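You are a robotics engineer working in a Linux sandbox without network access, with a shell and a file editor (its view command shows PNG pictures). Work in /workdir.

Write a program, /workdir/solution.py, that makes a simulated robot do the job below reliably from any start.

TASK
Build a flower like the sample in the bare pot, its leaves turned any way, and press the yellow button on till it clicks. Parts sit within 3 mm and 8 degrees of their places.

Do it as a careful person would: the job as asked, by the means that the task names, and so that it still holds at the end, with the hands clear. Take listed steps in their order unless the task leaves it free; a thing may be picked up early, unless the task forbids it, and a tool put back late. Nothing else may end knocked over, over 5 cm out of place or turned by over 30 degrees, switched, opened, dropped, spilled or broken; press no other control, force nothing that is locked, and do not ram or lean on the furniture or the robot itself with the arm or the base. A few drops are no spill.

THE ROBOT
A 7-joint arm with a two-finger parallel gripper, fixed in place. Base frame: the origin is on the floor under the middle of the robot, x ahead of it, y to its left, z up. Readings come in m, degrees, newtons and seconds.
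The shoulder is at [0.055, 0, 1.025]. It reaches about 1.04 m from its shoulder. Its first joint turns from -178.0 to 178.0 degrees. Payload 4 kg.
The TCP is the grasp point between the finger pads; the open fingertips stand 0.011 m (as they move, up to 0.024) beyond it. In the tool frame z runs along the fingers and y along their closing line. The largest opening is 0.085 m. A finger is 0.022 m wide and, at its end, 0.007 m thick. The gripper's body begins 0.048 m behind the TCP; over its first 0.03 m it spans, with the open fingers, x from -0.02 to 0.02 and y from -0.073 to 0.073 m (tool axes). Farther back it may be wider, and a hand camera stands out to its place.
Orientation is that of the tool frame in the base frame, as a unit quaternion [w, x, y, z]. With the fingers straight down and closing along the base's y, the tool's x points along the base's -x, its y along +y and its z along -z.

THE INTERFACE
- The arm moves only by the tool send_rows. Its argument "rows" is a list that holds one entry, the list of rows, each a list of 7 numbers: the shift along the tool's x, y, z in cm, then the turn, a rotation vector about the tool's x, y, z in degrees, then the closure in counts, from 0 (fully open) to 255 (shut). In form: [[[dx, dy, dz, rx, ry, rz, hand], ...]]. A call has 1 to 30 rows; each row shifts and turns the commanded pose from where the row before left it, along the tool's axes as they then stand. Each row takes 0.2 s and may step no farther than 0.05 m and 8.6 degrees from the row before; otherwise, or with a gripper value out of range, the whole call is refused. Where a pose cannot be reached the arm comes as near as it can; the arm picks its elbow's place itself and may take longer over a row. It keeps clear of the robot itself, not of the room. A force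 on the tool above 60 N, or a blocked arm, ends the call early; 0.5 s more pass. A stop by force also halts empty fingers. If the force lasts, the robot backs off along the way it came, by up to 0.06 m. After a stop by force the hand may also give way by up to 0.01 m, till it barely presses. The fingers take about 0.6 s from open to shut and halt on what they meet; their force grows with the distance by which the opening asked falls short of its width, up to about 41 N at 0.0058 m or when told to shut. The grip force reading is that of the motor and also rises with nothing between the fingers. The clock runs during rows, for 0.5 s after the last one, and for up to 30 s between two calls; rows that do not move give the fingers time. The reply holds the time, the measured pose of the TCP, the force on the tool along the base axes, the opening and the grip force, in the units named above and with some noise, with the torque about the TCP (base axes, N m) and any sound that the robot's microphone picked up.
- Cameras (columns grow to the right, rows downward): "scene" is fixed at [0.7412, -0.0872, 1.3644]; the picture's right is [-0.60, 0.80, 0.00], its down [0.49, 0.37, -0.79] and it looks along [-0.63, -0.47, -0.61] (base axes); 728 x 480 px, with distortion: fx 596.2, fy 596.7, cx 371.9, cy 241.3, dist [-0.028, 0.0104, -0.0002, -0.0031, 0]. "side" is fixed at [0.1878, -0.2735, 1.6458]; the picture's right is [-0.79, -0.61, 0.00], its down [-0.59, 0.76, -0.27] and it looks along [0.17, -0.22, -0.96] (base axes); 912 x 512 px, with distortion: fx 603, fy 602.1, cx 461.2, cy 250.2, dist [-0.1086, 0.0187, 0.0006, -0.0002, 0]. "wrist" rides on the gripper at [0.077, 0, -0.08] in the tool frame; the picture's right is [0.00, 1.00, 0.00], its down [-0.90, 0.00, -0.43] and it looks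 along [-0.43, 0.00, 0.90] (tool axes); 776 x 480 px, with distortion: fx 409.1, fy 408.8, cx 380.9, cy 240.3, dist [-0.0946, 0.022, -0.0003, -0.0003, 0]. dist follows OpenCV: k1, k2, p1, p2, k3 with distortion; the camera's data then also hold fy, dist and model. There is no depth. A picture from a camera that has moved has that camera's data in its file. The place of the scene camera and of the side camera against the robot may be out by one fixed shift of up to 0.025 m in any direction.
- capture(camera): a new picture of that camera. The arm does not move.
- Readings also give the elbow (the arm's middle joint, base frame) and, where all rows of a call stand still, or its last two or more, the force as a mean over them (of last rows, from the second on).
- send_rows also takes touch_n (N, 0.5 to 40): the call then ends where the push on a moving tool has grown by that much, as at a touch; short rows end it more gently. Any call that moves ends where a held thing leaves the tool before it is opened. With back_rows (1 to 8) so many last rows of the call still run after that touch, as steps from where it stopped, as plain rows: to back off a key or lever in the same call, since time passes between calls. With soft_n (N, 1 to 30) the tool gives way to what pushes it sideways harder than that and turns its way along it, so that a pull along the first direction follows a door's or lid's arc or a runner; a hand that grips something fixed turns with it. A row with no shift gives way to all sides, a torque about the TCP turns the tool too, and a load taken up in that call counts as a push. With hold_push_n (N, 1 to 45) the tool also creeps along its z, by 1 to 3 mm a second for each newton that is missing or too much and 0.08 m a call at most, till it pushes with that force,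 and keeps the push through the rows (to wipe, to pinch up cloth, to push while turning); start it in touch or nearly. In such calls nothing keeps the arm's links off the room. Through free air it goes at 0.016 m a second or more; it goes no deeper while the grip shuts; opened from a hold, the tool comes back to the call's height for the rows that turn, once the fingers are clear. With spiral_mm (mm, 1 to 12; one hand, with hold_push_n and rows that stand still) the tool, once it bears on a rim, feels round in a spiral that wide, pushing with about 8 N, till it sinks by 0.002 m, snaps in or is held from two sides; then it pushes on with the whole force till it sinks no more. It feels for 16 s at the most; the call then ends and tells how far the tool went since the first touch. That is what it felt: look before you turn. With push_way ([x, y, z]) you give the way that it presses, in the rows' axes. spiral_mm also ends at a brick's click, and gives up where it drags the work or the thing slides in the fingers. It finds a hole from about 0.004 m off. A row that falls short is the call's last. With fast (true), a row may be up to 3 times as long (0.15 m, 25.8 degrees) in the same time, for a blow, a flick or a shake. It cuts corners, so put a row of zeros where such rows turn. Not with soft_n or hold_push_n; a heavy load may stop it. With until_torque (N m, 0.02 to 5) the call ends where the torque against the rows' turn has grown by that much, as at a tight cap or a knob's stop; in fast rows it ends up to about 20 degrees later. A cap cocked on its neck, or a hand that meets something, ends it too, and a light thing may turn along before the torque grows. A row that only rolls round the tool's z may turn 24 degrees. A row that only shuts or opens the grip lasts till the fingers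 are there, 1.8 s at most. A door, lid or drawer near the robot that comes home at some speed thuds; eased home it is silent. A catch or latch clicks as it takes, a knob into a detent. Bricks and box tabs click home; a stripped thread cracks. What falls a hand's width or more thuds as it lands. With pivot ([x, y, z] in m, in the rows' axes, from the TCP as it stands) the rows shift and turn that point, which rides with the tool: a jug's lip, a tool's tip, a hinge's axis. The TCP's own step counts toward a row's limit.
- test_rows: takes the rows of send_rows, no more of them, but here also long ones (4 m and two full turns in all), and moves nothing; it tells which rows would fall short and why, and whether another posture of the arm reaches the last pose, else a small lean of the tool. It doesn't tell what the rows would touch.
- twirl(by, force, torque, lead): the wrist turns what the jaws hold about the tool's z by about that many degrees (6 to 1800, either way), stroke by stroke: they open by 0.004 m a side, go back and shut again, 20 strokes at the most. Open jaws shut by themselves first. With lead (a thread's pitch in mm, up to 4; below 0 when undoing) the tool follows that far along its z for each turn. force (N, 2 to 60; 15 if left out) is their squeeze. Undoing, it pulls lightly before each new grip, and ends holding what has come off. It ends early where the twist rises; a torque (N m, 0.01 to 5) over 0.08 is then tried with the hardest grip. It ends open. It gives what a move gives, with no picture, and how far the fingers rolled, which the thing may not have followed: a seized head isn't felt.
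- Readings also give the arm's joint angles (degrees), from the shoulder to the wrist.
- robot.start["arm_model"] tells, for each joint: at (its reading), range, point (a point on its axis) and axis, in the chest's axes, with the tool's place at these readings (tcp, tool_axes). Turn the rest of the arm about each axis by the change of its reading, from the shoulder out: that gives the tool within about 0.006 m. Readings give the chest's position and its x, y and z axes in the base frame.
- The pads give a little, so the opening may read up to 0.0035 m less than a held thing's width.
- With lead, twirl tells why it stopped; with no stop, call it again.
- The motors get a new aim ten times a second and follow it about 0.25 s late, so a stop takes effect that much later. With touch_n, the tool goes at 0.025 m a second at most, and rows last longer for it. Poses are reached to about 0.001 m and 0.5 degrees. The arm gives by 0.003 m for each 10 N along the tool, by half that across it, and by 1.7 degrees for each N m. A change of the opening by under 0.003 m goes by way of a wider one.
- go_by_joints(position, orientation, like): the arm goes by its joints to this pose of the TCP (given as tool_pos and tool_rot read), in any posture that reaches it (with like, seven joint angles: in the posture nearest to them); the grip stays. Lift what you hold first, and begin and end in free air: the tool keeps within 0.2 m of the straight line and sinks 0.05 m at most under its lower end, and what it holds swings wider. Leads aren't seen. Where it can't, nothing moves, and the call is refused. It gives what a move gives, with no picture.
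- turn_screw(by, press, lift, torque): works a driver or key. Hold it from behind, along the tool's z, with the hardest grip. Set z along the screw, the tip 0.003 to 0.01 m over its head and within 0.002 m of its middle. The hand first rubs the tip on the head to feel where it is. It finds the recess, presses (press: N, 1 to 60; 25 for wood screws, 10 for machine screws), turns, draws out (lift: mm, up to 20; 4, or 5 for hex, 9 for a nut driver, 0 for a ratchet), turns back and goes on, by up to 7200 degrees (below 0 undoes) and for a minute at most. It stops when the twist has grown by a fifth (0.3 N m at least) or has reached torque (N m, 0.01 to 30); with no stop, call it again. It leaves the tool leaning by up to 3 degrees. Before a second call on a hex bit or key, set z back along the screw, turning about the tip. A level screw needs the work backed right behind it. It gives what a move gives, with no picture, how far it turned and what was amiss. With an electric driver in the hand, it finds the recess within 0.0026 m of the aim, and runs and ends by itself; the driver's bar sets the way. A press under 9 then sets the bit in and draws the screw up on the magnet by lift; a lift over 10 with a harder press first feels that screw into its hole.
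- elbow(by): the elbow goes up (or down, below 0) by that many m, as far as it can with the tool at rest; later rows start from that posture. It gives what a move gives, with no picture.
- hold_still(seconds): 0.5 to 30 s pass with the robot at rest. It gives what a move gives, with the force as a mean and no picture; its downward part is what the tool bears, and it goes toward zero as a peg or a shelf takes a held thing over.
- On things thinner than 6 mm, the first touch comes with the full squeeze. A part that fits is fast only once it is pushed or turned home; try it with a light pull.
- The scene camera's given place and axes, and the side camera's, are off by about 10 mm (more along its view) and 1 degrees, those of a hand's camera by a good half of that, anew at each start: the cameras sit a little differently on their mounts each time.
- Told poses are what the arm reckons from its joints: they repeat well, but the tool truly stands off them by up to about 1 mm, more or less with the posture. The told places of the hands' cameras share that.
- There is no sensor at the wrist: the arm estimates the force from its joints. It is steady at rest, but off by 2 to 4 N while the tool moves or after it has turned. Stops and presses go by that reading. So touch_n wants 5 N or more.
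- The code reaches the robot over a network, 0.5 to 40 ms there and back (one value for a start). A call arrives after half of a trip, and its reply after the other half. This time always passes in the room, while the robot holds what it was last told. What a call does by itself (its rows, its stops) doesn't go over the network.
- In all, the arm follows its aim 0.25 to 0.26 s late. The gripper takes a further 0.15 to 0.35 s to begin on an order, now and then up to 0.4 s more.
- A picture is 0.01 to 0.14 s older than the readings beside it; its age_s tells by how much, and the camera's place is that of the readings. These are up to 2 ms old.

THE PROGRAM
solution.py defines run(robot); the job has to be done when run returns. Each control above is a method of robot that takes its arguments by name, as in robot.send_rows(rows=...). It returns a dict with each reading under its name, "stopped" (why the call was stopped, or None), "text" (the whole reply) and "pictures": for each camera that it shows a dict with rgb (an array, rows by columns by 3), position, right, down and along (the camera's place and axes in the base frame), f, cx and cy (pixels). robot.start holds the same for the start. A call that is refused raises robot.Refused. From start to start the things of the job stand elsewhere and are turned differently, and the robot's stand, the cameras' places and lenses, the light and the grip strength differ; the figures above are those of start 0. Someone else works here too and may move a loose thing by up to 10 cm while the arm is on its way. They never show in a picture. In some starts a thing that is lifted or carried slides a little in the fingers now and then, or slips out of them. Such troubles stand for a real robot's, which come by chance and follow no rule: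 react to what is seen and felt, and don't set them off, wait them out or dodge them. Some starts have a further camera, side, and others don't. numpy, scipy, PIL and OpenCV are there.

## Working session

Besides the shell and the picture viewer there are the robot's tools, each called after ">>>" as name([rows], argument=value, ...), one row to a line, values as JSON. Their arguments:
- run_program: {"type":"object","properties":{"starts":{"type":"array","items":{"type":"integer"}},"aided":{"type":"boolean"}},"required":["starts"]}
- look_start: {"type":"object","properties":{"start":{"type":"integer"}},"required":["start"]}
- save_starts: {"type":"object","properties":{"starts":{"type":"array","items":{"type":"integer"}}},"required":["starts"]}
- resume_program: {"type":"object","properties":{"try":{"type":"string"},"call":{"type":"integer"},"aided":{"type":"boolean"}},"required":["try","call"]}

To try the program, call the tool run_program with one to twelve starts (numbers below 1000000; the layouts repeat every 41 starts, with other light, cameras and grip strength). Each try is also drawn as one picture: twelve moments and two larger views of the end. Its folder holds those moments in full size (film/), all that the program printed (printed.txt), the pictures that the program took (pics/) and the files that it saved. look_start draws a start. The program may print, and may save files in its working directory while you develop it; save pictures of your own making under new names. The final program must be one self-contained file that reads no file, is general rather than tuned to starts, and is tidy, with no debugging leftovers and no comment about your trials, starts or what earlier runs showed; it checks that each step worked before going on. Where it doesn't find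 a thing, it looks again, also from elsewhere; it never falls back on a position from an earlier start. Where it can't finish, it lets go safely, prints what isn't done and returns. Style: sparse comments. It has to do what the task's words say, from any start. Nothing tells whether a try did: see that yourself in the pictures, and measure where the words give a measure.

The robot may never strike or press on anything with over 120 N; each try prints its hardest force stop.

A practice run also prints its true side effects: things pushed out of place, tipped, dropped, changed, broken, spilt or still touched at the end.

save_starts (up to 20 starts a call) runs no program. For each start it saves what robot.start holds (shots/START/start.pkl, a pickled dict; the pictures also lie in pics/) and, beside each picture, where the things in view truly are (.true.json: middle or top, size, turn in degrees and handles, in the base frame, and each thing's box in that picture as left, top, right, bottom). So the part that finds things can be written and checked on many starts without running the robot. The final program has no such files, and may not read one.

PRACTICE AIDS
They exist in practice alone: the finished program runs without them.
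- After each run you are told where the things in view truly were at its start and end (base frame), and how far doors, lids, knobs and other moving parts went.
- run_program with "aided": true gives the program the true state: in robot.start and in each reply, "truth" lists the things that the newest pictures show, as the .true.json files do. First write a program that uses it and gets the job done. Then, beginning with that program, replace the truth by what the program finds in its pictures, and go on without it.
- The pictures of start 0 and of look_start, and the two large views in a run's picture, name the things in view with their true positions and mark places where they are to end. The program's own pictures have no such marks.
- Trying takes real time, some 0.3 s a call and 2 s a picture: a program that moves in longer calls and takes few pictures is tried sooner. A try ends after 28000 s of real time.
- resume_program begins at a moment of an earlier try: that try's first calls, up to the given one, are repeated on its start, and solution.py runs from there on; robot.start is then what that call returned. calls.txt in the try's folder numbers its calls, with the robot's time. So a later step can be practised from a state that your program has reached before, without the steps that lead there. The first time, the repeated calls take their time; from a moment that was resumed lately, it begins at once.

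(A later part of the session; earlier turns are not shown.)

```bash
cd /workdir; cat dev/d_parts.py dev/e_find.py
```

```text
def circle(radius, z, n=40):
    turn = np.arange(n) * 2 * np.pi / n
    return np.c_[radius * np.cos(turn), radius * np.sin(turn), np.full(n, z)]


def circle_edge(radius, z, n=40):
    """Points of a circle, each with its tangent."""
    return np.c_[circle(radius, z, n), np.cross(UP, circle(1.0, 0.0, n))]


def turned(profile):
    return np.vstack([circle(radius, z) for radius, z in profile])


def depth_in(outline, pixels):
    outline = outline.astype(np.float32)
    return np.array([cv2.pointPolygonTest(outline, tuple(pixel), True) for pixel in pixels.tolist()])


class Shape:
    """Convex pieces round the part's middle, from a turned profile and flat blades given in mm."""

    def __init__(self, colour, height, profile, bore=0.0, blades=0, blade=(), peg=()):
        self.colour, self.height, self.bore, self.blades = colour, height / 1000, bore / 1000, blades
        self.radius = max(r for r, z in profile) / 1000
        self.span = max([self.radius] + [x / 1000 for x, y in blade])
        flat = np.array([(x, side * y, z) for x, y in blade for side in (1, -1) for z in (1.4, 3.2)])
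        pieces = [turned(profile)] + [Rot.from_euler("z", 360 * k / blades, True).apply(flat) for k in range(blades)]
        self.pieces = [piece / 1000 - self.height / 2 * UP for piece in pieces]
        self.peg = [turned(peg) / 1000 - self.height / 2 * UP] if peg else []


SHAPES = {
    "stem": Shape("green", 130, [(3.4, 0), (4.9, 3.8), (4.9, 119.8), (3.2, 121.6)],
                  peg=[(3, 121.6), (3.2, 127.8), (2, 129.6)]),
    "bead": Shape("green", 26, [(10, 0), (10.7, 0.7), (10.7, 25), (9.8, 25.9)], bore=5.4),
    "leaves": Shape("green", 13, [(10.7, 0), (10.7, 11.3), (9.6, 12.7)], bore=5.4, blades=2,
                    blade=[(9, 4.2), (14, 8.2), (18, 11), (22, 12.6), (26, 13), (30, 12.3), (34, 10.5), (38, 7.3),
                           (42, 3.4), (44.4, 0)]),
    "petals": Shape("pink", 13, [(13.7, 0), (13.7, 11.3), (12.3, 12.8)], bore=5.4, blades=6,
                    blade=[(12, 4.2), (18, 8.3), (23, 10.4), (28, 11.3), (32, 10.9), (36, 9.3), (38.9, 6.3),
                           (40.3, 2.3), (40.7, 0)]),
    "button": Shape("yellow", 18, [(12.4, 0), (12.9, 0.4), (12.9, 8), (12.4, 10.6), (11, 13.3), (8.5, 15.5),
                                   (5, 17.2), (1, 18)]),
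}


@dataclass(eq=False)
class Part:
    kind: str
    p: np.ndarray
    R: Rot
    sunk: float = 0.0
    score: float = 0.0

    @property
    def shape(self):
        return SHAPES[self.kind]

    @property
    def axis(self):
        return self.R.apply(UP)

    @property
    def foot(self):
        return self.p - self.axis * self.shape.height / 2

    @property
    def top(self):
        return np.vstack(self.pieces(peg=True))[:, 2].max()

    @property
    def lying(self):
        return abs(self.axis[2]) < 0.5

    @property
    def yaw(self):
        x, y, _ = self.axis if self.lying else self.R.apply([1, 0, 0])
        return np.degrees(np.arctan2(y, x))

    def pieces(self, peg=False):
        lowest = [-1, -1, self.sunk - self.shape.height / 2]
        pieces = self.shape.pieces + (self.shape.peg if peg else [])
        return [self.p + self.R.apply(np.maximum(piece, lowest)) for piece in pieces]

    def moved(self, move):
        return replace(self, p=self.p + move[:3], R=Rot.from_rotvec(move[3:]) * self.R)

    def seen_from(self, p, R):
        return replace(self, p=R.inv().apply(self.p - p), R=R.inv() * self.R)

    def carried_to(self, p, R):
        return replace(self, p=p + R.apply(self.p), R=R * self.R)

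    def columns(self):
        return [(*piece[:, :2].mean(0), np.linalg.norm(piece[:, :2] - piece[:, :2].mean(0), axis=1).max(), piece[:, 2].max())
                for piece in self.pieces(peg=True)]

    def covers(self, other):
        """Whether a part of another kind would lie inside this one."""
        return other.kind != self.kind and clearance(at_height(other.p, 0.0)[None], self.columns()) < 0

    def edges(self, view):
        """Rows of point, tangent and paint (1; -1 for bare wood; 0 if unknown) on the edges in view."""
        pieces, shape, found = self.pieces(peg=True), self.shape, []
        hulls = [cv2.convexHull(view.project(piece).astype(np.float32), returnPoints=False)[:, 0] for piece in pieces]
        outlines = [view.project(piece[hull]) for piece, hull in zip(pieces, hulls)]
        facing = np.sign((view.eye - self.p) @ self.axis)
        foremost = 0 if facing > 0 and shape.blades else len(pieces) - 1 if facing > 0 and shape.peg else None
        for k, (piece, hull) in enumerate(zip(pieces, hulls)):
            corners = piece[np.r_[hull, hull[0]]]
            run = np.r_[0, np.cumsum(np.linalg.norm(np.diff(view.project(corners), axis=0), axis=1) + 1e-6)]
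            stations = np.linspace(0, run[-1], max(int(run[-1] / 4), 32), endpoint=False)
            points = np.stack([np.interp(stations, run, corners[:, i]) for i in range(3)], 1)
            tangents = unit(np.roll(points, -1, 0) - np.roll(points, 1, 0))
            bare = (k == foremost) & ((points - self.foot) @ self.axis > 0.004)
            bare |= np.all([depth_in(other, view.project(points)) < -1 for other in outlines[:k] + outlines[k + 1:]], 0)
            found.append(np.c_[points, tangents, np.full(len(points), 1 if k < len(shape.pieces) else -1)][bare])
        if shape.bore:
            end = facing * shape.height / 2
            face = self.hoop(shape.radius - 0.0003, end - facing * 0.0003, 1)
            mouth = self.hoop(shape.bore + 0.0002, end - facing * 0.0008, 1)
            far_mouth = self.hoop(shape.bore, facing * 0.0008 - end, 0)
            for edge, frame in ((face, outlines[0]), (mouth, outlines[0]), (far_mouth, view.project(mouth[:, :3]))):
                found.append(edge[depth_in(frame, view.project(edge[:, :3])) > 2.5])
        found = np.vstack(found)
        return found[view.shows(found[:, :3])]

    def hoop(self, radius, z, paint):
        edge = circle_edge(radius, z)
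        return np.c_[self.p + self.R.apply(edge[:, :3]), self.R.apply(edge[:, 3:]), np.full(len(edge), paint)]


def finger_pieces(gap):
    """The fingers and their links as convex pieces, in the tool's axes."""
    g, tip = gap / 2, TIP - 0.013 * (gap / FULL_GAP) ** 2
    knuckle = 0.036 + 0.3 * g
    spans = [[(0.011, g, g + 0.008, tip), (0.011, g, g + 0.008, tip - 0.038)],
             [(0.011, g + 0.006, g + 0.014, tip - 0.006), (0.014, g + 0.003, g + 0.02, tip - 0.042)],
             [(0.016, g + 0.003, g + 0.021, tip - 0.04), (0.018, 0.006, knuckle, -0.07)],
             [(0.014, g + 0.012, g + 0.026, tip - 0.043), (0.014, g + 0.02, g + 0.04, -0.055)]]
    return [np.array([(sx * x, side * y, z) for x, y0, y1, z in span for y in (y0, y1) for sx in (1, -1)])
            for span in spans for side in (1, -1)]


SOIL, RIM, RIM_INSIDE = 0.056, 0.0465, 0.0415
BLOCK_TOP, BLOCK_RADIUS, STEM_IN_BLOCK, STEM_IN_POT = 0.028, 0.049, 0.02, 0.03
STEEP = np.cos(np.radians(55))


def patch(image, corner, size):
    shift = np.float32([[1, 0, -corner[0]], [0, 1, -corner[1]]])
    return cv2.warpAffine(image, shift, tuple(int(n) for n in size), flags=cv2.INTER_NEAREST)


def match(view, part, reach, needed=0.9):
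    """Slides the part over its level, to where its colour fills its outline and is missing round it."""
    pixels = view.project(np.vstack(part.pieces()))
    band = int(0.004 * view.focus[0] / np.linalg.norm(part.p - view.eye)) + 2
    corner = np.floor(pixels.min(0)) - band
    size = np.ceil(pixels.max(0)) + band + 1 - corner
    inside = np.zeros(size[::-1].astype(int), np.float32)
    view.draw(inside, part.pieces(), 1, corner)
    halo = cv2.dilate(inside, cv2.getStructuringElement(cv2.MORPH_ELLIPSE, (2 * band + 1,) * 2))
    halo -= cv2.dilate(inside, cv2.getStructuringElement(cv2.MORPH_CROSS, (3, 3)))
    if part.shape.bore:
        end = np.sign((view.eye - part.p) @ part.axis) * part.shape.height / 2
        view.draw(inside, [part.p + part.R.apply(circle(part.shape.bore, end))], 0, corner)
    free = patch(view.free, corner - reach, size + 2 * reach)
    colour = patch(view.colour[part.shape.colour], corner - reach, size + 2 * reach) * free
    seen = [cv2.matchTemplate(free, zone, cv2.TM_CCORR) for zone in (inside, halo)]
    filled = [cv2.matchTemplate(colour, zone, cv2.TM_CCORR) / (n + 1) for zone, n in zip((inside, halo), seen)]
    share = np.minimum(seen[0] / (inside.sum() + 1), seen[1] / (halo.sum() + 1))
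    _, score, _, place = cv2.minMaxLoc((filled[0] - filled[1]) * ramp(share, needed - 0.15, needed))
    return replace(part, p=view.on_plane(view.project(part.p) + place - reach, part.p[2]), score=score)


def resting(kind, table, tumbled=False):
    """The ways in which a part may rest on the table, as (height of its middle, turn, length hidden)."""
    shape = SHAPES[kind]
    yaws = range(0, 360 // shape.blades, 12) if shape.blades else [0]
    if kind == "stem":
        ways = [(table + BLOCK_TOP - STEM_IN_BLOCK + shape.height / 2, Rot.identity(), STEM_IN_BLOCK)]
    else:
        ways = [(table + shape.height / 2, Rot.from_euler("z", yaw, True), 0.0) for yaw in yaws]
    if tumbled and kind in ("stem", "bead"):
        yaws = range(0, 180, 4 if kind == "stem" else 20)
        ways += [(table + shape.radius, Rot.from_euler("ZY", [yaw, 90], True), 0.0) for yaw in yaws]
    return ways


def find_parts(view, table, kinds, tumbled=()):
    """The parts that rest in clear view; each is then marked as not free."""
    found = []
    for colour in {SHAPES[kind].colour for kind in kinds}:
        _, labels, stats, _ = cv2.connectedComponentsWithStats((view.colour[colour] * view.free > 0.5).astype(np.uint8))
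        for label in 1 + np.flatnonzero(stats[1:, 4] > 80):
            blob = np.argwhere(labels == label)[:, ::-1]
            while len(blob) > 80:
                part = explain(view, blob, table, [kind for kind in kinds if SHAPES[kind].colour == colour], tumbled)
                if part is None:
                    break
                found.append(part)
                view.draw(view.free, part.pieces(peg=True), 0, grow=1)
                left = view.free[blob[:, 1], blob[:, 0]] > 0.5
                blob = blob[left & ~left.all()]
    return found


def explain(view, blob, table, kinds, tumbled):
    """The part that best accounts for a blob of its colour."""
    middle = (blob.min(0) + blob.max(0)) / 2
    ray = view.on_plane(middle, table) - view.eye
    area = len(blob) * (np.linalg.norm(ray) / view.focus[0]) ** 2
    if unit(ray)[2] > -STEEP or not 2e-4 < area < 0.012:
        return None
    reach = int(np.ptp(blob, axis=0).max() / 2) + 4
    best, most = None, 0.0
    for kind in kinds:
        needed = 0.65 if SHAPES[kind].blades else 0.9
        tries = [match(view, Part(kind, view.on_plane(middle, z), R, sunk), reach, needed)
                 for z, R, sunk in resting(kind, table, kind in tumbled)]
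        tries = [match(view, part, 4, needed) for part in sorted(tries, key=lambda part: -part.score)[:3]]
        for rough in [part for part in tries if part.score > 0.52]:
            part, cover = fit_resting(view, rough), np.zeros_like(view.free)
            view.draw(cover, part.pieces(), 1)
            merit = rough.score + part.score + cover[blob[:, 1], blob[:, 0]].mean()
            if part.score > 0.68 and merit > most:
                best, most = part, merit
    return best


def find_rims(view, table):
    """The middles of the soil in clay pots, with how clearly their rims show, the clearest first."""
    pitch, half = 0.0015, 300
    steps = pitch * np.arange(-half, half + 1)
    origin = view.on_plane(view.middle, table + SOIL + 0.002)
    points = origin + np.stack([*np.meshgrid(steps, steps), np.zeros((len(steps),) * 2)], -1)
    pixels = view.project(points)
    red = np.clip(view.sample(view.colour["red"], pixels), 0.1, 0.65)
    red = (red - cv2.GaussianBlur(red, (0, 0), 3)) * view.shows(points)
    r = np.hypot(*np.meshgrid(steps[half - 32:half + 33], steps[half - 32:half + 33]))
    ring = (np.abs(r - (RIM + RIM_INSIDE) / 2) < 0.0018).astype(np.float32)
    score = cv2.filter2D(np.clip(red / 0.06, -1, 1).astype(np.float32), -1, ring / ring.sum())
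    rims = []
    for _ in range(3):
        _, best, _, (x, y) = cv2.minMaxLoc(score)
        cv2.circle(score, (x, y), int(1.8 * RIM / pitch), 0, -1)
        rims.append((points[y, x] - 0.002 * UP, best))
    return rims


def shifted(edges, centre, moves):
    """The edges' points after each of the moves (a shift, and a turn about the centre)."""
    turns = Rot.from_rotvec(moves[:, 3:]).as_matrix()
    return centre + moves[:, None, :3] + (edges[:, :3] - centre) @ turns.transpose(0, 2, 1)


def evidence(view, part, moves=np.zeros((1, 6))):
    """For each move of the part, how well the picture shows its edges with its colour inside."""
    edges = part.edges(view)
    if len(edges) < 12:
        return np.zeros(len(moves))
    edges = edges[::len(edges) // 120 + 1]
    pixels = view.project(shifted(edges, part.p, moves))
    normals = view.normals(edges[:, :3], edges[:, 3:6])
    outer, inner = (edges[:, 6] * (view.sample(view.colour[part.shape.colour], pixels + side * normals) - 0.5)
                    for side in (2.0, -2.0))
    return (view.contrast(pixels, normals, 1.6) * (0.7 + 0.6 * inner) + 0.4 * (inner - outer)).mean(1)


def grid(*ranges):
    """All sums of multiples of some moves, each given as (move, how many to either side)."""
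    counts = np.meshgrid(*[np.arange(-n, n + 1) for move, n in ranges])
    return sum(count.reshape(-1, 1) * move for count, (move, n) in zip(counts, ranges))


def shift(v):
    return np.r_[v, 0, 0, 0]


def turn(axis, degrees, lever=np.zeros(3)):
    """A small turn about a point that lies lever away from the part's middle."""
    rotvec = np.radians(degrees) * np.asarray(axis, float)
    return np.r_[np.cross(lever, rotvec), rotvec]


def best_move(view, part, moves):
    return part.moved(moves[evidence(view, part, moves).argmax()])


def refine(view, part, spreads, start=None, reaches=(3, 2, 1.5)):
    """Fits the part to the picture's edges, from start on; spreads are the moves it is likely to be off by."""
    start, spreads = start or part, np.array(spreads)
    edges = start.edges(view)
    if len(edges) < 12:
        return replace(part, score=0.0)
    first = np.linalg.lstsq(spreads.T, np.r_[start.p - part.p, (start.R * part.R.inv()).as_rotvec()], rcond=None)[0]
    swell = 0.0002 * unit(np.cross(edges[:, 3:6], edges[:, :3] - view.eye))

    def edges_of(u):
        return [np.c_[shifted(edges, start.p, (u[None, 1:] - first) @ spreads)[0] + u[0] * swell, edges[:, 3:6]]]

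    u, _ = settle_edges([view], edges_of, np.r_[0, first], reaches)
    part = start.moved((u[1:] - first) @ spreads)
    return replace(part, score=float(evidence(view, part)[0]))


def fit_resting(view, part):
    x = 0.002 * unit((part.p - view.eye) * [1, 1, 0] + [1e-6, 0, 0])
    y = np.cross(UP, x)
    spins = [(turn(UP, 2), 4)] if part.shape.blades or part.lying else []
    for _ in range(2 if part.sunk else 1):
        part = best_move(view, part, grid((shift(x / 3), 24 if part.sunk else 4), (shift(y / 3), 4), *spins))
    return refine(view, part, [shift(x), shift(y), turn(UP, 4), shift(0.0003 * UP)])


def fit_held(view, part, tcp, R):
    """The part as it lies between the pads, and whether it has slid or swivelled on their faces."""
    x, y, z = R.as_matrix().T
    grip = tcp + TIP * z - part.p
    ray = unit(tcp + TIP * z - view.eye)
    stiff = [shift(0.0008 * y), turn(x, 0.3, grip), turn(part.axis, 8)]
    tilt = 2.0 if part.shape.bore else 1.5
    slid = part
    for step in (1.0, 0.4):
        sideways = shift(0.0008 * step * np.cross(y, ray))
        slid = best_move(view, slid, grid((sideways, 12), (shift(0.003 * step * ray), 1), (turn(y, tilt * step / 2, grip), 6)))
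        slid = best_move(view, slid, grid((turn(slid.axis, 3 * step), 6), (shift(0.0004 * step * y), 4)))
    for _ in range(2):
        slid = refine(view, part, [shift(0.002 * x), shift(0.002 * z), turn(y, tilt, grip)] + stiff, slid)
    still = refine(view, part, [shift(0.0008 * x), shift(0.0004 * z), turn(y, 0.4, grip)] + stiff, slid, (2, 1.5))
    drift = still.p - part.p
    swivel = np.degrees(np.cross(part.axis, slid.axis) @ y)
    if np.hypot(drift @ x, drift @ z) > 0.0018 or abs(swivel) > 2.5 or slid.score > still.score + 0.12:
        return slid, True
    return still, False


def pot_edges(soil, bare, off=(0, 0, 0, 0)):
    """The two edges of the rim and the hole, whose sizes may be off a little."""
    circles = [(RIM + off[0], 0.002 + off[2], 48), (RIM_INSIDE + off[1], 0.002 + off[2], 48),
               (0.0052 + off[3], -0.0015, 32)]
    return np.vstack([circle_edge(*c) for c in circles[:2 + bare]]) + np.r_[soil, 0, 0, 0]


def fit_pot(view, soil, bare, depth=0.0002):
    """The middle of the soil, and the share of the rim in view that is found there (nan if it is hidden)."""
    edges = pot_edges(soil, bare)
    painted = cv2.dilate(view.colour["green"] + view.colour["pink"], np.ones((7, 7)))
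    edges = edges[view.shows(edges[:, :3]) & (view.sample(painted, view.project(edges[:, :3])) < 0.6)]
    if len(edges) < 30:
        return soil, np.nan
    ray = unit(soil - view.eye)
    shifts = grid((0.4 * depth * ray, 6 * (depth > 0.001)), *[(0.001 * axis, 4) for axis in np.eye(3)[:2]])
    contrast = view.contrast(view.project(edges[:, :3] + shifts[:, None]), view.normals(edges[:, :3], edges[:, 3:6]), 2)
    spread = np.array([0.004, 0.004, depth])
    u, weights = settle_edges([view], lambda u: [edges + np.r_[u * spread, 0, 0, 0]],
                              shifts[contrast.mean(1).argmax()] / spread, (5, 4, 3, 2, 1.5))
    return soil + u * spread, float(weights.mean())


def fit_planted(view, soil, covered):
    """The stem in the pot, which has a little play; parts cover so much of it above the soil."""
    shape = SHAPES["stem"]
    stem = Part("stem", soil + (shape.height / 2 - STEM_IN_POT) * UP, Rot.identity(), STEM_IN_POT + covered)
    leans = [turn(axis, 0.3, soil - stem.p) for axis in np.eye(3)[:2]]
    start = best_move(view, stem, grid(*[(lean, 6) for lean in leans]))
    return refine(view, stem, [2.5 * lean for lean in leans] + [shift(0.0003 * UP)], start)


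def calibrate(views, soils):
    """The camera's mount and the pot's place from views of the bare pot, and how badly the views disagree."""
    sights = [view.axes @ (soil - view.eye) for view, soil in zip(views, soils)]

    def misfit(x):
        rows = [x[:3] / 0.006, x[3:6] / 0.01, x[9:] / 0.02]
        for view, sight in zip(views, sights):
            view.remount(x[:6])
            error = view.axes @ (x[6:9] - view.eye) - sight * (1 + x[9])
            depth = error @ unit(sight)
            rows += [(error - depth * unit(sight)) / 0.0002, [depth / 0.0006]]
        return np.concatenate(rows)

    rough = least_squares(misfit, np.r_[np.zeros(6), np.mean(soils, 0), 0], x_scale=0.001)
    spread = np.r_[[0.006] * 3, [0.01] * 3, [0.005] * 3, 0.001, 0.001, 0.002, 0.0005, [0.0002] * 3 * len(views)]

    def edges_of(u):
        x = u * spread
        for view in views:
            view.remount(rough.x[:6] + x[:6])
        return [pot_edges(rough.x[6:9] + x[6:9] + jitter, True, x[9:13]) for jitter in x[13:].reshape(-1, 3)]

    u, _ = settle_edges(views, edges_of, np.zeros(len(spread)), (3, 2, 1.5, 1.5))
    x = rough.x[:9] + (u * spread)[:9]
    return x[:6], x[6:], float(np.sqrt(np.mean(rough.fun[7:] ** 2)))
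```

```bash
cd /workdir; cat dev/f_bench.py
```

```text
STACK = ["stem", "bead", "leaves", "bead", "leaves", "petals", "button"]
SEATS = [-STEM_IN_POT] + [sum(SHAPES[kind].height for kind in STACK[1:n]) for n in range(1, len(STACK) + 1)]
STEM_TOP = SHAPES["stem"].height - STEM_IN_POT
PETALS = STACK.index("petals")
USUAL_TABLE = 0.76


def flower_columns(soil, count):
    """Columns round a pot with the first count parts in it."""
    tops = [(RIM + 0.001, 0.002), (0.006, STEM_TOP)]
    tops += [(SHAPES[kind].span + 0.001, SEATS[n + 1]) for n, kind in enumerate(STACK) if n]
    return [(soil[0], soil[1], radius, soil[2] + top) for radius, top in tops[:count + 1]]


def flower_pieces(soil, count):
    feet = [-SOIL, 0] + SEATS[1:]
    return [turned([(radius, soil[2] + foot), (radius, top)]) + [x, y, 0]
            for (x, y, radius, top), foot in zip(flower_columns(soil, count), feet)]


def shade(view, colour, points):
    """The mean of a colour over those of the points that are in view; nan if most are not."""
    shown = view.shows(points)
    return view.sample(view.colour[colour], view.project(points[shown])).mean() if shown.mean() > 0.4 else np.nan


def is_bare(view, soil):
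    plants = max(shade(view, colour, soil + circle(r, 0)) for colour in ("green", "pink") for r in (0.008, 0.025))
    hole, earth = (np.median(view.sample(view.rgb, view.project(soil + circle(r, 0)))[:, 0]) for r in (0.002, 0.015))
    return plants < 0.2 and hole < 0.7 * earth


def is_missing(view, part):
    body = part.p + part.R.apply(np.vstack([circle(0.7 * part.shape.radius, z * part.shape.height) for z in (-0.2, 0.2)]))
    return shade(view, part.shape.colour, body) < 0.25


class Bench:
    """What is known of the things on the table, kept up to date from the hand's camera."""

    def __init__(self, robot, arm):
        self.robot, self.arm = robot, arm
        self.mount, self.table = np.zeros(6), USUAL_TABLE
        self.pot = self.hole = self.sample = self.block = None
        self.loose, self.tumbled, self.built = [], set(), 0
        self.held, self.grasped, self.slid = None, None, False

    def columns(self, without=None):
        found = [column for part in self.loose if part is not without for column in part.columns()]
        if self.sample is not None:
            found += flower_columns(self.sample, len(STACK))
        if self.block is not None:
            found.append((self.block[0], self.block[1], BLOCK_RADIUS, self.table + BLOCK_TOP))
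        return found

    def look(self):
        arm = self.arm
        view = View(self.robot.capture(camera="wrist")["pictures"]["wrist"], self.mount)
        # A held part shows right up to the pads, but the stem is too dark there to judge its width.
        gap = arm.gap + (0 if self.held is None else -0.002 if self.held.kind == "stem" else 0.004)
        view.draw(view.free, [arm.p + arm.R.apply(piece) for piece in finger_pieces(gap)], 0)
        if self.held:
            self.check_hold(view)
        return view

    def check_hold(self, view):
        """Measures the held part and hides it in the view."""
        arm = self.arm
        part, self.slid = fit_held(view, self.grasped.carried_to(arm.p, arm.R), arm.p, arm.R)
        if part.score < 0.45:
            raise Trouble(f"the {part.kind} sits badly in the fingers")
        self.held = part.seen_from(arm.p, arm.R)
        if self.slid:
            self.grasped = self.held
        view.draw(view.free, part.pieces(peg=True), 0, grow=3)

    def track_pots(self, view):
        """Follows both pots by their rims or their petals; returns whether the one to fill is in view."""
        free = view.free.copy()
        crowns = find_parts(view, self.table + SOIL + SEATS[PETALS], ["petals"])
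        view.free = free
        soils = [at_height(crown.p, self.table + SOIL) for crown in crowns]
        for soil, score in find_rims(view, self.table):
            if score > 0.4 and all(apart(soil, other) > 0.02 for other in soils):
                soil, share = fit_pot(view, soil, False)
                if share > 0.55:
                    soils.append(soil)
        for soil in soils:
            if apart(soil, self.pot) < 0.005:
                continue
            petals = shade(view, "pink", soil + circle(0.022, SEATS[PETALS] + 0.003))
            button = shade(view, "yellow", soil + circle(0.009, SEATS[-1] - 0.008))
            known = self.sample is not None and apart(soil, self.sample) < 0.03
            if apart(soil, self.pot) < 0.02:
                self.pot = soil
            elif known or petals > 0.5 and (self.built <= PETALS or button > 0.3):
                self.sample = soil
            elif apart(soil, self.pot) < 0.13 and (petals < 0.3 or button < 0.1):
                self.pot = soil
            elif self.sample is None and not is_bare(view, soil):
                self.sample = soil
        return any(apart(soil, self.pot) < 0.005 for soil in soils)

    def take_stock(self, view, keep=None):
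        """Updates the pots and the loose parts but the one to keep; returns whether the pot is in view."""
        pot_seen, free = self.track_pots(view), view.free.copy()
        for soil, count in ((self.pot, self.built), (self.sample, len(STACK))):
            if soil is not None:
                view.draw(view.free, flower_pieces(soil, count), 0, grow=3)
                self.loose = [part for part in self.loose if part is keep or apart(part.p, soil) > 0.04]
        if keep:
            view.draw(view.free, keep.pieces(peg=True), 0, grow=2)
        stay = [part for part in self.loose if part is keep or not is_missing(view, part)]
        found = find_parts(view, self.table, set(STACK[self.built:]), self.tumbled)
        found = [new for new in found if not any(old.covers(new) and old.score > new.score for old in stay)]
        self.loose = found + [old for old in stay
                              if not any(apart(old.p, new.p) < 0.015 or new.covers(old) for new in found)]
        for part in found:
            if part.sunk:
                self.block = part.p
        view.free = free
        return pot_seen

    def confirm(self, part):
        """A close look at a loose part; returns it as it really lies, or None if it is not there."""
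        view = self.look()
        reach = int(0.02 * view.focus[0] / np.linalg.norm(part.p - view.eye))
        seen = match(view, match(view, part, reach, 0.5), 4, 0.5)
        seen = fit_resting(view, seen) if seen.score > 0.45 else None
        if seen and seen.score < 0.55:
            seen = None
        self.loose = [other for other in self.loose if other is not part] + ([seen] if seen else [])
        self.take_stock(view, seen)
        return seen

    def find_mouth(self, view):
        """The hole, or the planted stem's tip; None if the pot is not where it was."""
        soil, share = fit_pot(view, self.pot, not self.built)
        if share > 0.6 and self.built <= PETALS:
            self.pot = soil
        # A partly hidden rim tells less than the bare hole did, so only a clear change is believed.
        if not self.built or apart(self.pot, self.hole) > 0.004:
            self.hole = self.pot
        self.pot = self.hole
        if not self.built:
            return soil if share > 0.6 else None
        stem = fit_planted(view, self.pot, SEATS[self.built])
        return stem.p + stem.axis * stem.shape.height / 2 if stem.score > 0.58 else None

    def score_next(self, view):
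        """How clearly the view shows the next part in its place on the flower."""
        soil, share = fit_pot(view, self.pot, False)
        soil = soil if share > 0.6 else self.pot
        if not self.built:
            return fit_planted(view, soil, 0).score
        shape = SHAPES[STACK[self.built]]
        part = Part(STACK[self.built], soil + (SEATS[self.built] + shape.height / 2) * UP, Rot.identity())
        if shape.blades:
            turns = [part.moved(turn(UP, yaw)) for yaw in range(0, 360 // shape.blades, 5)]
            part = max(turns, key=lambda part: evidence(view, part, grid(*[(shift(0.001 * e), 2) for e in np.eye(3)[:2]])).max())
        return fit_resting(view, part).score
```

```bash
cd /workdir; head -c 28000 dev/g_build.py
```

```text
OPENING, LOWEST_RELEASE = 0.04, 0.055
SIGHT = np.array([-0.35, 0.0, 0.937])
# Ways to look at a spot: the hand's twist, and its lean outward and to the left (degrees).
STANCES = [(0, 0, 0), (110, 0, 22), (110, 0, -22), (0, 25, 0), (-110, 0, 22), (-110, 0, -22)]
# Where the pot is to lie from the camera (tool axes, m) in each view that measures the camera's mount.
SIGHTINGS = [(0.25 * SIGHT, stance) for stance in STANCES]
SIGHTINGS[4:4] = [(np.array(sight), STANCES[3]) for sight in ((-0.05, 0.13, 0.24), (-0.16, 0, 0.32), (-0.05, -0.13, 0.24))]
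# For each kind: how high above its foot the fingertips end, and the hand's favoured pitch.
GRIPS = {"stem": (0.085, 10), "bead": (0.008, 26), "leaves": (0.0035, 20), "petals": (0.0035, 20), "button": (0.0015, 20)}
OUTLINE = hand_outline(OPENING)


def grasp_pose(part, yaw, pitch, table):
    """The pose that takes the part; the fingers end above petals and leaves, unless they can pass beside them."""
    skew = wrap(2 * (part.yaw - yaw)) / 2
    beside = part.lying or part.kind == "leaves" and abs(skew) < 15
    yaw += skew * beside
    inset = min(0.006, 0.0004 * abs(pitch))
    spot = part.foot + (GRIPS[part.kind][0] - 0.002 * beside) * UP
    if part.lying:
        spot = at_height(part.p + heading(yaw) * (0.025 if part.kind == "stem" else 0.003), table + 0.001)
    spot = spot + (HALF_PAD - inset) * np.sin(np.radians(abs(pitch))) * UP
    R = orient(yaw, pitch)
    return spot - R.apply([-np.sign(pitch) * inset, 0, TIP]), R


def gripped(part, p, R):
    """The part in the tool's axes once the pads have centred it; a bead is the same either way up."""
    held = part.seen_from(p, R)
    axis = unit(held.axis * [1, 0, 1])
    R = Rot.from_rotvec(np.cross(held.axis, axis)) * held.R
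    if part.lying and part.kind == "bead" and axis[0] < 0:
        R = R * Rot.from_euler("x", 180, True)
    return replace(held, p=held.p * [1, 0, 1], R=R, sunk=0.0)


def upright_pitch(held):
    return np.degrees(np.arctan2(held.axis[0], -held.axis[2]))


def hand_at(held, foot, yaw):
    """The pose that holds the part upright with its foot at that point."""
    R = orient(yaw, upright_pitch(held))
    return foot - R.apply(held.foot), R


class Builder:
    def __init__(self, robot):
        self.robot, self.arm = robot, Arm(robot)
        self.bench = Bench(robot, self.arm)
        self.source = self.lost_at = None
        self.offered, self.doubts = False, []

    def safe_height(self, R, held=None):
        """The tool's height at which the hand and what it holds pass over a whole flower."""
        held = held or self.bench.held
        points = np.vstack([OUTLINE] + (held.pieces() if held else []))
        return self.bench.table + SOIL + SEATS[-1] + 0.02 - R.apply(points)[:, 2].min()

    def move(self, p, R=None, **options):
        arm, bench = self.arm, self.bench
        arrived = arm.go(p, R, **options)
        if bench.held and (arm.gap < 2 * bench.held.shape.radius - 0.005 or "left the tool" in arm.reply["text"]):
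            kind, bench.held, self.lost_at = bench.held.kind, None, arm.p
            bench.tumbled.add(kind)
            arm.note(self.robot.hold_still(seconds=2))
            raise Trouble(f"the {kind} slipped out of the fingers")
        if not arrived and "touch" not in options:
            raise Trouble("the arm met something")
        return arrived

    def rise(self, height=0.0):
        height = max(height, self.safe_height(self.arm.goal_R))
        if self.arm.aim_p[2] < height - 0.004:
            self.move(at_height(self.arm.aim_p, height))

    def unwind(self):
        """The elbow drifts aside as the arm swings to and fro, till the shoulder would run out of travel."""
        arm = self.arm
        if abs(arm.reply["joint angles"][2]) > 25:
            arm.note(self.robot.elbow(by=0.25))
        if abs(arm.reply["joint angles"][2]) > 85:
            self.rise(self.safe_height(arm.R) + 0.1)
            arm.note(self.robot.go_by_joints(position=arm.reply["tool_pos"], orientation=arm.reply["tool_rot"],
                                             like=[bearing(arm.p), 20, 0, 90, 0, 70, 0]))
            arm.resync()

    def travel(self, p, R):
        """Up, across above everything, and down."""
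        height = max(self.safe_height(R), self.safe_height(self.arm.goal_R))
        self.rise(height)
        self.unwind()
        if p[2] < height - 0.004:
            self.move(at_height(p, height), R)
        self.move(p, R, rest=1)

    def lower(self, p, R, step=0.005, touches=(8, 8)):
        """Goes down by feel and returns how far short it stays; the second go gets past a light catch."""
        for touch in touches:
            if self.move(p, R, step=step, touch=touch) or self.arm.p[2] - p[2] < 0.004:
                break
        return self.arm.p[2] - p[2]

    def let_go(self):
        self.bench.held = None
        self.arm.resync()
        self.arm.grip(OPENING)
        self.move(self.arm.p + 0.012 * UP, step=0.01)
        self.rise()

    def ease(self, p, R, columns, held=None):
        """How much room a low pose and the way up from it leave, less a little for the arm's strain."""
        effort = max(strain(p, R), strain(at_height(p, self.safe_height(R, held)), R))
        if effort >= 1:
            return -1.0
        room = clearance(p + R.apply(OUTLINE), columns)
        return room if room < 0.001 else min(room, 0.02) * (1 - 2 * max(effort - 0.7, 0))

    def view_from(self, spot, sight, twist=0, out=25, left=0):
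        """A view of the spot in the nearest stance that the arm can take, or None."""
        b = bearing(spot)
        for more in sorted(range(-40, 45, 5), key=abs):
            lean = (out + more) * heading(b) + left * heading(b + 90)
            R = Rot.from_rotvec(np.cross(lean, UP), degrees=True) * orient(b + twist)
            for stretch in (1, 1.08, 1.16, 1.28):
                p = spot - R.apply(stretch * sight + EYE)
                if strain(p, R) < 1 and p[2] > self.safe_height(R):
                    self.travel(p, R)
                    return self.bench.look()
        return None

    def views_round(self, anchor, rings=(0, 0.22, 0.44), twists=(0, 110, -110)):
        """Views of the table ever farther round the anchor, then again from other sides."""
        for twist in twists:
            for ring in rings:
                for angle in np.linspace(0, 360, int(ring / 0.04) + 1, endpoint=False):
                    spot = at_height(anchor + ring * heading(bearing(anchor) + 90 + angle), self.bench.table)
                    lean = 25 * heading(twist) + 60 * ring * heading(90 + angle + bearing(anchor) - bearing(spot))
                    view = self.view_from(spot, 0.4 * SIGHT, twist, *lean[:2]) if 0.22 < apart(spot, SHOULDER) < 1.0 else None
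                    if view:
                        yield view

    def bare_pot_in(self, view):
        for level in self.bench.table + np.array([0, -0.012, 0.012]):
            for soil, score in find_rims(view, level):
                if score > 0.4:
                    soil, share = fit_pot(view, soil, True, depth=0.01)
                    if share > 0.6 and is_bare(view, soil):
                        return soil
        return None

    def views_for_pot(self):
        """Views of where the fixed cameras show a rim, then of the table in front of the arm."""
        pictures = self.robot.start["pictures"]
        rims = [rim for name in pictures for rim in find_rims(View(pictures[name]), self.bench.table)]
        for soil, score in sorted(rims, key=lambda rim: -rim[1]):
            view = self.view_from(soil, 0.34 * SIGHT) if score > 0.4 and apart(soil, SHOULDER) < 0.95 else None
            if view:
                yield view
        yield from self.views_round(SHOULDER + 0.55 * heading(bearing(self.robot.start["tool_pos"])))

    def calibrate_on_pot(self):
        """Finds the bare pot, and from several views of it how the camera really sits on the hand."""
        bench = self.bench
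        for _ in range(4):
            pot = next((soil for soil in map(self.bare_pot_in, self.views_for_pot()) if soil is not None), None)
            if pot is None:
                break
            views, soils = [], []
            for sight, stance in SIGHTINGS:
                view = self.view_from(pot, sight, *stance)
                soil = self.bare_pot_in(view) if view else None
                if soil is not None:
                    if apart(soil, pot) > 0.025:
                        pot, views, soils = at_height(soil, pot[2]), [], []
                    views.append(view)
                    soils.append(soil)
            if len(views) >= len(SIGHTINGS) - 2:
                mount, pot, misfit = calibrate(views, soils)
                if misfit < 3:
                    bench.mount, bench.pot, bench.hole, bench.table = mount, pot, pot, pot[2] - SOIL
                    for view in views:
                        view.remount(mount)
                        bench.take_stock(view)
                    return
        raise Trouble("the bare pot was not found")

    def middle(self):
        return np.mean([self.bench.pot] + [part.p for part in self.bench.loose], 0)

    def survey(self):
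        bench = self.bench
        for view in self.views_round(self.middle(), (0, 0.22), (0,)):
            bench.take_stock(view)
            kinds = [part.kind for part in bench.loose]
            if bench.sample is not None and all(kinds.count(kind) >= STACK.count(kind) for kind in STACK):
                return

    def candidates(self, kind):
        return [part for part in self.bench.loose
                if part.kind == kind and sum(apart(part.p, doubt) < 0.02 for doubt in self.doubts) < 2]

    def search(self, kind):
        views = self.views_round(self.middle() if self.lost_at is None else self.lost_at)
        if self.lost_at is not None:
            for view in islice(views, 1):
                self.bench.take_stock(view)
        while not self.candidates(kind):
            view = next(views, None)
            if view is None:
                raise Lost(f"no {kind} was found where the hand can take it")
            self.bench.take_stock(view)
        return self.candidates(kind)

    def release_point(self):
        """Where the next part's foot is taken; low parts slide down by themselves, lest they lever the stem aside."""
        bench = self.bench
        return bench.pot + (max(SEATS[bench.built], LOWEST_RELEASE) if bench.built else SEATS[0]) * UP

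    def plan_setting(self, held, foot):
        """The ease and the yaw of the best way to hold the part upright there."""
        columns = self.bench.columns()
        columns += flower_columns(self.bench.pot, 0 if apart(foot, self.bench.pot) < 0.01 else self.bench.built)
        return max((self.ease(*hand_at(held, foot, yaw), columns, held) - 1e-6 * abs(twist), yaw)
                   for twist in range(-140, 141, 10) for yaw in [bearing(foot) + twist])

    def plan_grasps(self, part, favoured):
        """The merit, yaw and pitch of grasps from which the part can also be put on."""
        bench = self.bench
        columns = bench.columns(part) + flower_columns(bench.pot, bench.built)
        yaws = bearing(part.p) + np.arange(-140, 141, 10)
        if part.lying:
            yaws = [part.yaw] if part.kind == "stem" else [part.yaw, part.yaw + 180]
        plans = []
        for pitch in (-38, -32, -26) if part.lying else (0, 10, 20, 26, 32, 38):
            poses = [grasp_pose(part, yaw, pitch, bench.table) for yaw in yaws]
            lowest, options = min(p[2] for p, R in poses), []
            for p, R in poses:
                yaw, taking = angles(R)[0], self.ease(p, R, columns, gripped(part, p, R))
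                if taking > 0:
                    options.append((taking - 3 * (p[2] - lowest) - 1e-6 * abs(wrap(yaw - bearing(p))), yaw))
            if options:
                taking, yaw = max(options)
                held = gripped(part, *grasp_pose(part, yaw, pitch, bench.table))
                setting, _ = self.plan_setting(held, self.release_point())
                if setting > 0:
                    plans.append((taking + setting - 0.0002 * abs(pitch - favoured), yaw, pitch))
        return plans

    def line_up(self, kind, favoured):
        """Brings the open hand close above a part of that kind, and returns the part and the grasp."""
        bench = self.bench
        for _ in range(8):
            parts = self.search(kind)
            plans = [(plan, part) for part in parts for plan in self.plan_grasps(part, favoured)]
            if not plans:
                self.doubts += [part.p for part in parts]
                self.lost_at = parts[0].p
                continue
            (_, yaw, pitch), part = max(plans, key=lambda option: option[0][0] + 0.02 * option[1].score)
            p, R = grasp_pose(part, yaw, pitch, bench.table)
            self.arm.set_gap(OPENING)
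            self.travel(at_height(p, self.safe_height(R)), R)
            for close in (False, True):
                if close:
                    self.move(at_height(p, part.top + 0.045), R, rest=1)
                planned, part = part, bench.confirm(part)
                if part is None:
                    self.doubts.append(planned.p)
                    break
                p, R = grasp_pose(part, yaw, pitch, bench.table)
                columns = bench.columns(part) + flower_columns(bench.pot, bench.built)
                if apart(part.p, planned.p) > 0.006 or self.ease(p, R, columns) <= 0:
                    break
            else:
                return part, p, R
        raise Trouble(f"the {kind} could not be made out")

    def pick(self, kind, favoured):
        arm, bench = self.arm, self.bench
        part, p, R = self.line_up(kind, favoured)
        if self.lower(p, R, 0.015) > 0.004:
            raise Trouble(f"the fingers met something beside the {kind}")
        arm.grip(0)
        if abs(arm.gap - 2 * part.shape.radius) > 0.003:
            raise Trouble(f"the fingers did not close on the {kind}")
        bench.loose.remove(part)
        bench.held = bench.grasped = gripped(part, arm.p, arm.R)
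        self.source, self.lost_at = part, None
        self.move(p + 0.03 * UP, step=0.01)
        self.rise()

    def put_back(self):
        """Sets the held part down where it was taken, or on free table between there and the other things."""
        bench, held = self.bench, self.bench.held
        feet = [at_height(self.source.p + share * (other - self.source.p), bench.table)
                for share in (0, 0.25, 0.5) for other in [bench.pot] + [part.p for part in bench.loose]]
        columns = bench.columns() + flower_columns(bench.pot, bench.built)
        feet.sort(key=lambda foot: -min(clearance(foot[None] + 0.001 * UP, columns), held.shape.span + 0.01))
        if held.kind == "stem" and bench.block is not None:
            feet = [at_height(bench.block, bench.table + BLOCK_TOP - STEM_IN_BLOCK)]
        plans = ((self.plan_setting(held, foot), foot) for foot in feet)
        (_, yaw), foot = next((plan for plan in plans if plan[0][0] > 0), ((0, bearing(feet[0])), feet[0]))
        p, R = hand_at(held, foot, yaw)
        self.travel(p + 0.035 * UP, R)
        self.lower(p - 0.002 * UP, R)
        self.lost_at = foot
        self.let_go()

    def mouth(self):
        return self.bench.pot + (STEM_TOP if self.bench.built else 0) * UP

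    def clear_sight(self, view, yaw):
        """A pose beside the mouth from which the fingers and the held part do not hide it."""
        bench, mouth = self.bench, self.mouth()
        depths = (0, 0.008, min(0.04, STEM_TOP - SEATS[bench.built])) if bench.built else (0,)
        points = np.vstack([mouth + circle(0.008, -depth, 12) for depth in depths])
        options = []
        for r in (0.025, 0.035, 0.045, 0.06, 0.075):
            for angle in range(0, 360, 30):
                p, R = hand_at(bench.held, mouth + r * heading(yaw + angle) + 0.013 * UP, yaw)
                slant = np.degrees(np.arccos(unit(p + R.apply(EYE) - mouth)[2]))
                shown = view.shows(self.arm.p + (self.arm.R * R.inv()).apply(points - p)).mean()
                if strain(p, R) < 1 and clearance(p + R.apply(OUTLINE), bench.columns()) > 0.005:
                    options.append((shown - r - 0.01 * max(14 - slant, 0), p, R))
        if not options:
            raise Trouble("there is no room beside the pot")
        return max(options, key=lambda option: option[0])[1:]

    def aim(self):
        """Brings the held part beside the pot; returns the yaw to put it on with, and the mouth."""
        bench = self.bench
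        for _ in range(6):
            pot = bench.pot
            ease, yaw = self.plan_setting(bench.held, self.release_point())
            if ease <= 0:
                raise Trouble("the pot cannot be reached with this grip")
            p, R = hand_at(bench.held, self.mouth() - 0.04 * heading(yaw), yaw)
            self.travel(at_height(p, self.safe_height(R)), R)
            view = bench.look()
            bench.take_stock(view)
            if apart(bench.pot, pot) > 0.006:
                continue
            self.move(*self.clear_sight(view, yaw), rest=1)
            mouth = bench.find_mouth(bench.look())
            if mouth is not None:
                return yaw, mouth
            next((view for view in self.views_round(bench.pot, (0, 0.1)) if bench.take_stock(view)), None)
        raise Trouble("the pot could not be made out")

    def hover(self, foot, yaw):
        """Holds the part's foot at that point; returns the part as held, or None if the pot has gone."""
        bench = self.bench
        for _ in range(4):
            p, R = hand_at(bench.held, foot, yaw)
            self.move(p, R, step=0.025, rest=1)
            self.arm.resync()
            self.move(p, R, rest=1)
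            held = bench.held
            if fit_pot(bench.look(), bench.pot, False)[1] < 0.42:
                return None
            if not bench.slid:
                return held
        raise Trouble(f"the {held.kind} keeps sliding in the fingers")

    def put_on(self):
        """Returns once the held part has been felt to go on, and is let go."""
        join = {"stem": self.plant, "button": self.snap_on}.get(self.bench.held.kind, self.thread)
        for nudge in ([0, 0], [0, 0], [1.5, 0], [-1.5, 0], [0, 1.5], [0, -1.5]):
            yaw, mouth = self.aim()
            above = mouth + (nudge[0] * heading(yaw) + nudge[1] * heading(yaw + 90) + 5 * UP) / 1000
            held = self.hover(above, yaw)
            if held:
                self.offered, self.arm.heard = True, ""
                if join(held, above, yaw):
                    return self.let_go()
                self.move(*hand_at(held, above + 0.008 * UP, yaw), step=0.01)
                self.offered = False
        raise Trouble(f"the {self.bench.held.kind} would not go on")

    def plant(self, stem, above, yaw):
        """Whether the stem meets the bottom of the hole, and nothing before."""
        return 0.003 < self.lower(*hand_at(stem, self.release_point() - 0.007 * UP, yaw)) < 0.013

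    def thread(self, part, above, yaw):
        """Takes the part over the stem's tip, then on towards the pot's axis; returns whether nothing held it up."""
        return (self.lower(*hand_at(part, above - 0.016 * UP, yaw)) < 0.004
                and self.lower(*hand_at(part, self.release_point(), yaw)) < 0.005)

    def clicked(self):
        return "snap" in self.arm.heard or "click" in self.arm.heard

    def press(self, p, R):
        for touch in (10, 20):
            if not self.clicked():
                self.move(p, R, step=0.003, touch=touch)

    def snap_on(self, button, above, yaw):
        """Presses the button home, and by it sets the stem upright; returns whether it went on."""
        arm, bench = self.arm, self.bench
        foot = at_height(above, self.release_point()[2] - 0.002)
        p, R = hand_at(button, foot, yaw)
        if self.lower(p, R) < 0.007:
            self.press(p - 0.008 * UP, R)
        if not self.clicked():
            bench.look()
            return bench.held.carried_to(arm.p, arm.R).foot[2] - foot[2] < 0.0045
        self.move(at_height(arm.goal_p, arm.p[2]), touch=10)
        # The stem has play in the pot, and comes back part of the way when it is let go.
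        self.move(arm.goal_p + 1.4 * (bench.pot - foot) * [1, 1, 0], step=0.001, rest=2, touch=10)
        return True

    def press_with_fingertips(self):
        arm, bench = self.arm, self.bench
        button = Part("button", np.array([0, 0, TIP + SHAPES["button"].height / 2]), Rot.from_euler("x", 180, True))
        foot = bench.pot + SEATS[-2] * UP
        p, R = hand_at(button, foot, self.plan_setting(button, foot)[1])
        arm.set_gap(0)
        self.travel(p + 0.015 * UP, R)
        self.press(p - 0.01 * UP, R)
        self.move(p + 0.02 * UP, step=0.01)
        self.rise()

    def is_on(self, felt):
        """Whether the next part sits on the flower; in doubt, what was felt counts unless a spare one lies about."""
        bench, kind, best = self.bench, STACK[self.bench.built], 0.0
        for stance in [None] * felt + STANCES[:3]:
            view = self.view_from(bench.pot + 0.04 * UP, 0.24 * SIGHT, *stance) if stance else bench.look()
            if view:
                bench.take_stock(view)
                best = max(best, bench.score_next(view))
                if best > (0.7 if kind == "leaves" else 0.62):
                    return True
        return felt and len(self.candidates(kind)) < STACK[bench.built:].count(kind)

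    def recover(self):
        """Leaves the hand empty, open and up."""
        for _ in range(3):
            try:
                self.arm.resync()
                return self.put_back() if self.bench.held else self.let_go()
            except Trouble as trouble:
                print(f"While clearing the hand: {trouble}.")
        self.bench.held = None
        self.arm.grip(OPENING)

    def add_next(self):
        kind = STACK[self.bench.built]
        for change in (0, 0, -10, 10, -20, 0, 10, -10):
            self.offered = felt = False
            try:
                self.pick(kind, GRIPS[kind][1] + change)
                self.put_on()
                felt = True
            except Lost:
                raise
            except Trouble as trouble:
                print(f"Trying again: {trouble}.")
                self.recover()
            if self.offered:
                if self.is_on(felt):
                    self.bench.built += 1
                    return
                print(f"Trying again: the {kind} did not stay on.")
                self.bench.tumbled.add(kind)
        raise Trouble(f"the {kind} could not be put on")

    def build(self):
        self.arm.note(self.robot.elbow(by=0.25))
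        self.arm.resync()
        self.calibrate_on_pot()
        self.survey()
        while self.bench.built < len(STACK):
            self.add_next()
        if not self.clicked():
            self.press_with_fingertips()
        self.rise(self.bench.table + 0.27)


def run(robot):
    builder = Builder(robot)
    try:
        builder.build()
    except (Trouble, robot.Refused) as trouble:
        builder.recover()
        print(f"Stopped: {trouble}. Not put on: {', '.join(STACK[builder.bench.built:]) or 'nothing'}.")
    else:
        print("The flower is built" + (" and the button clicked." if builder.clicked() else ", but no click was heard."))
```

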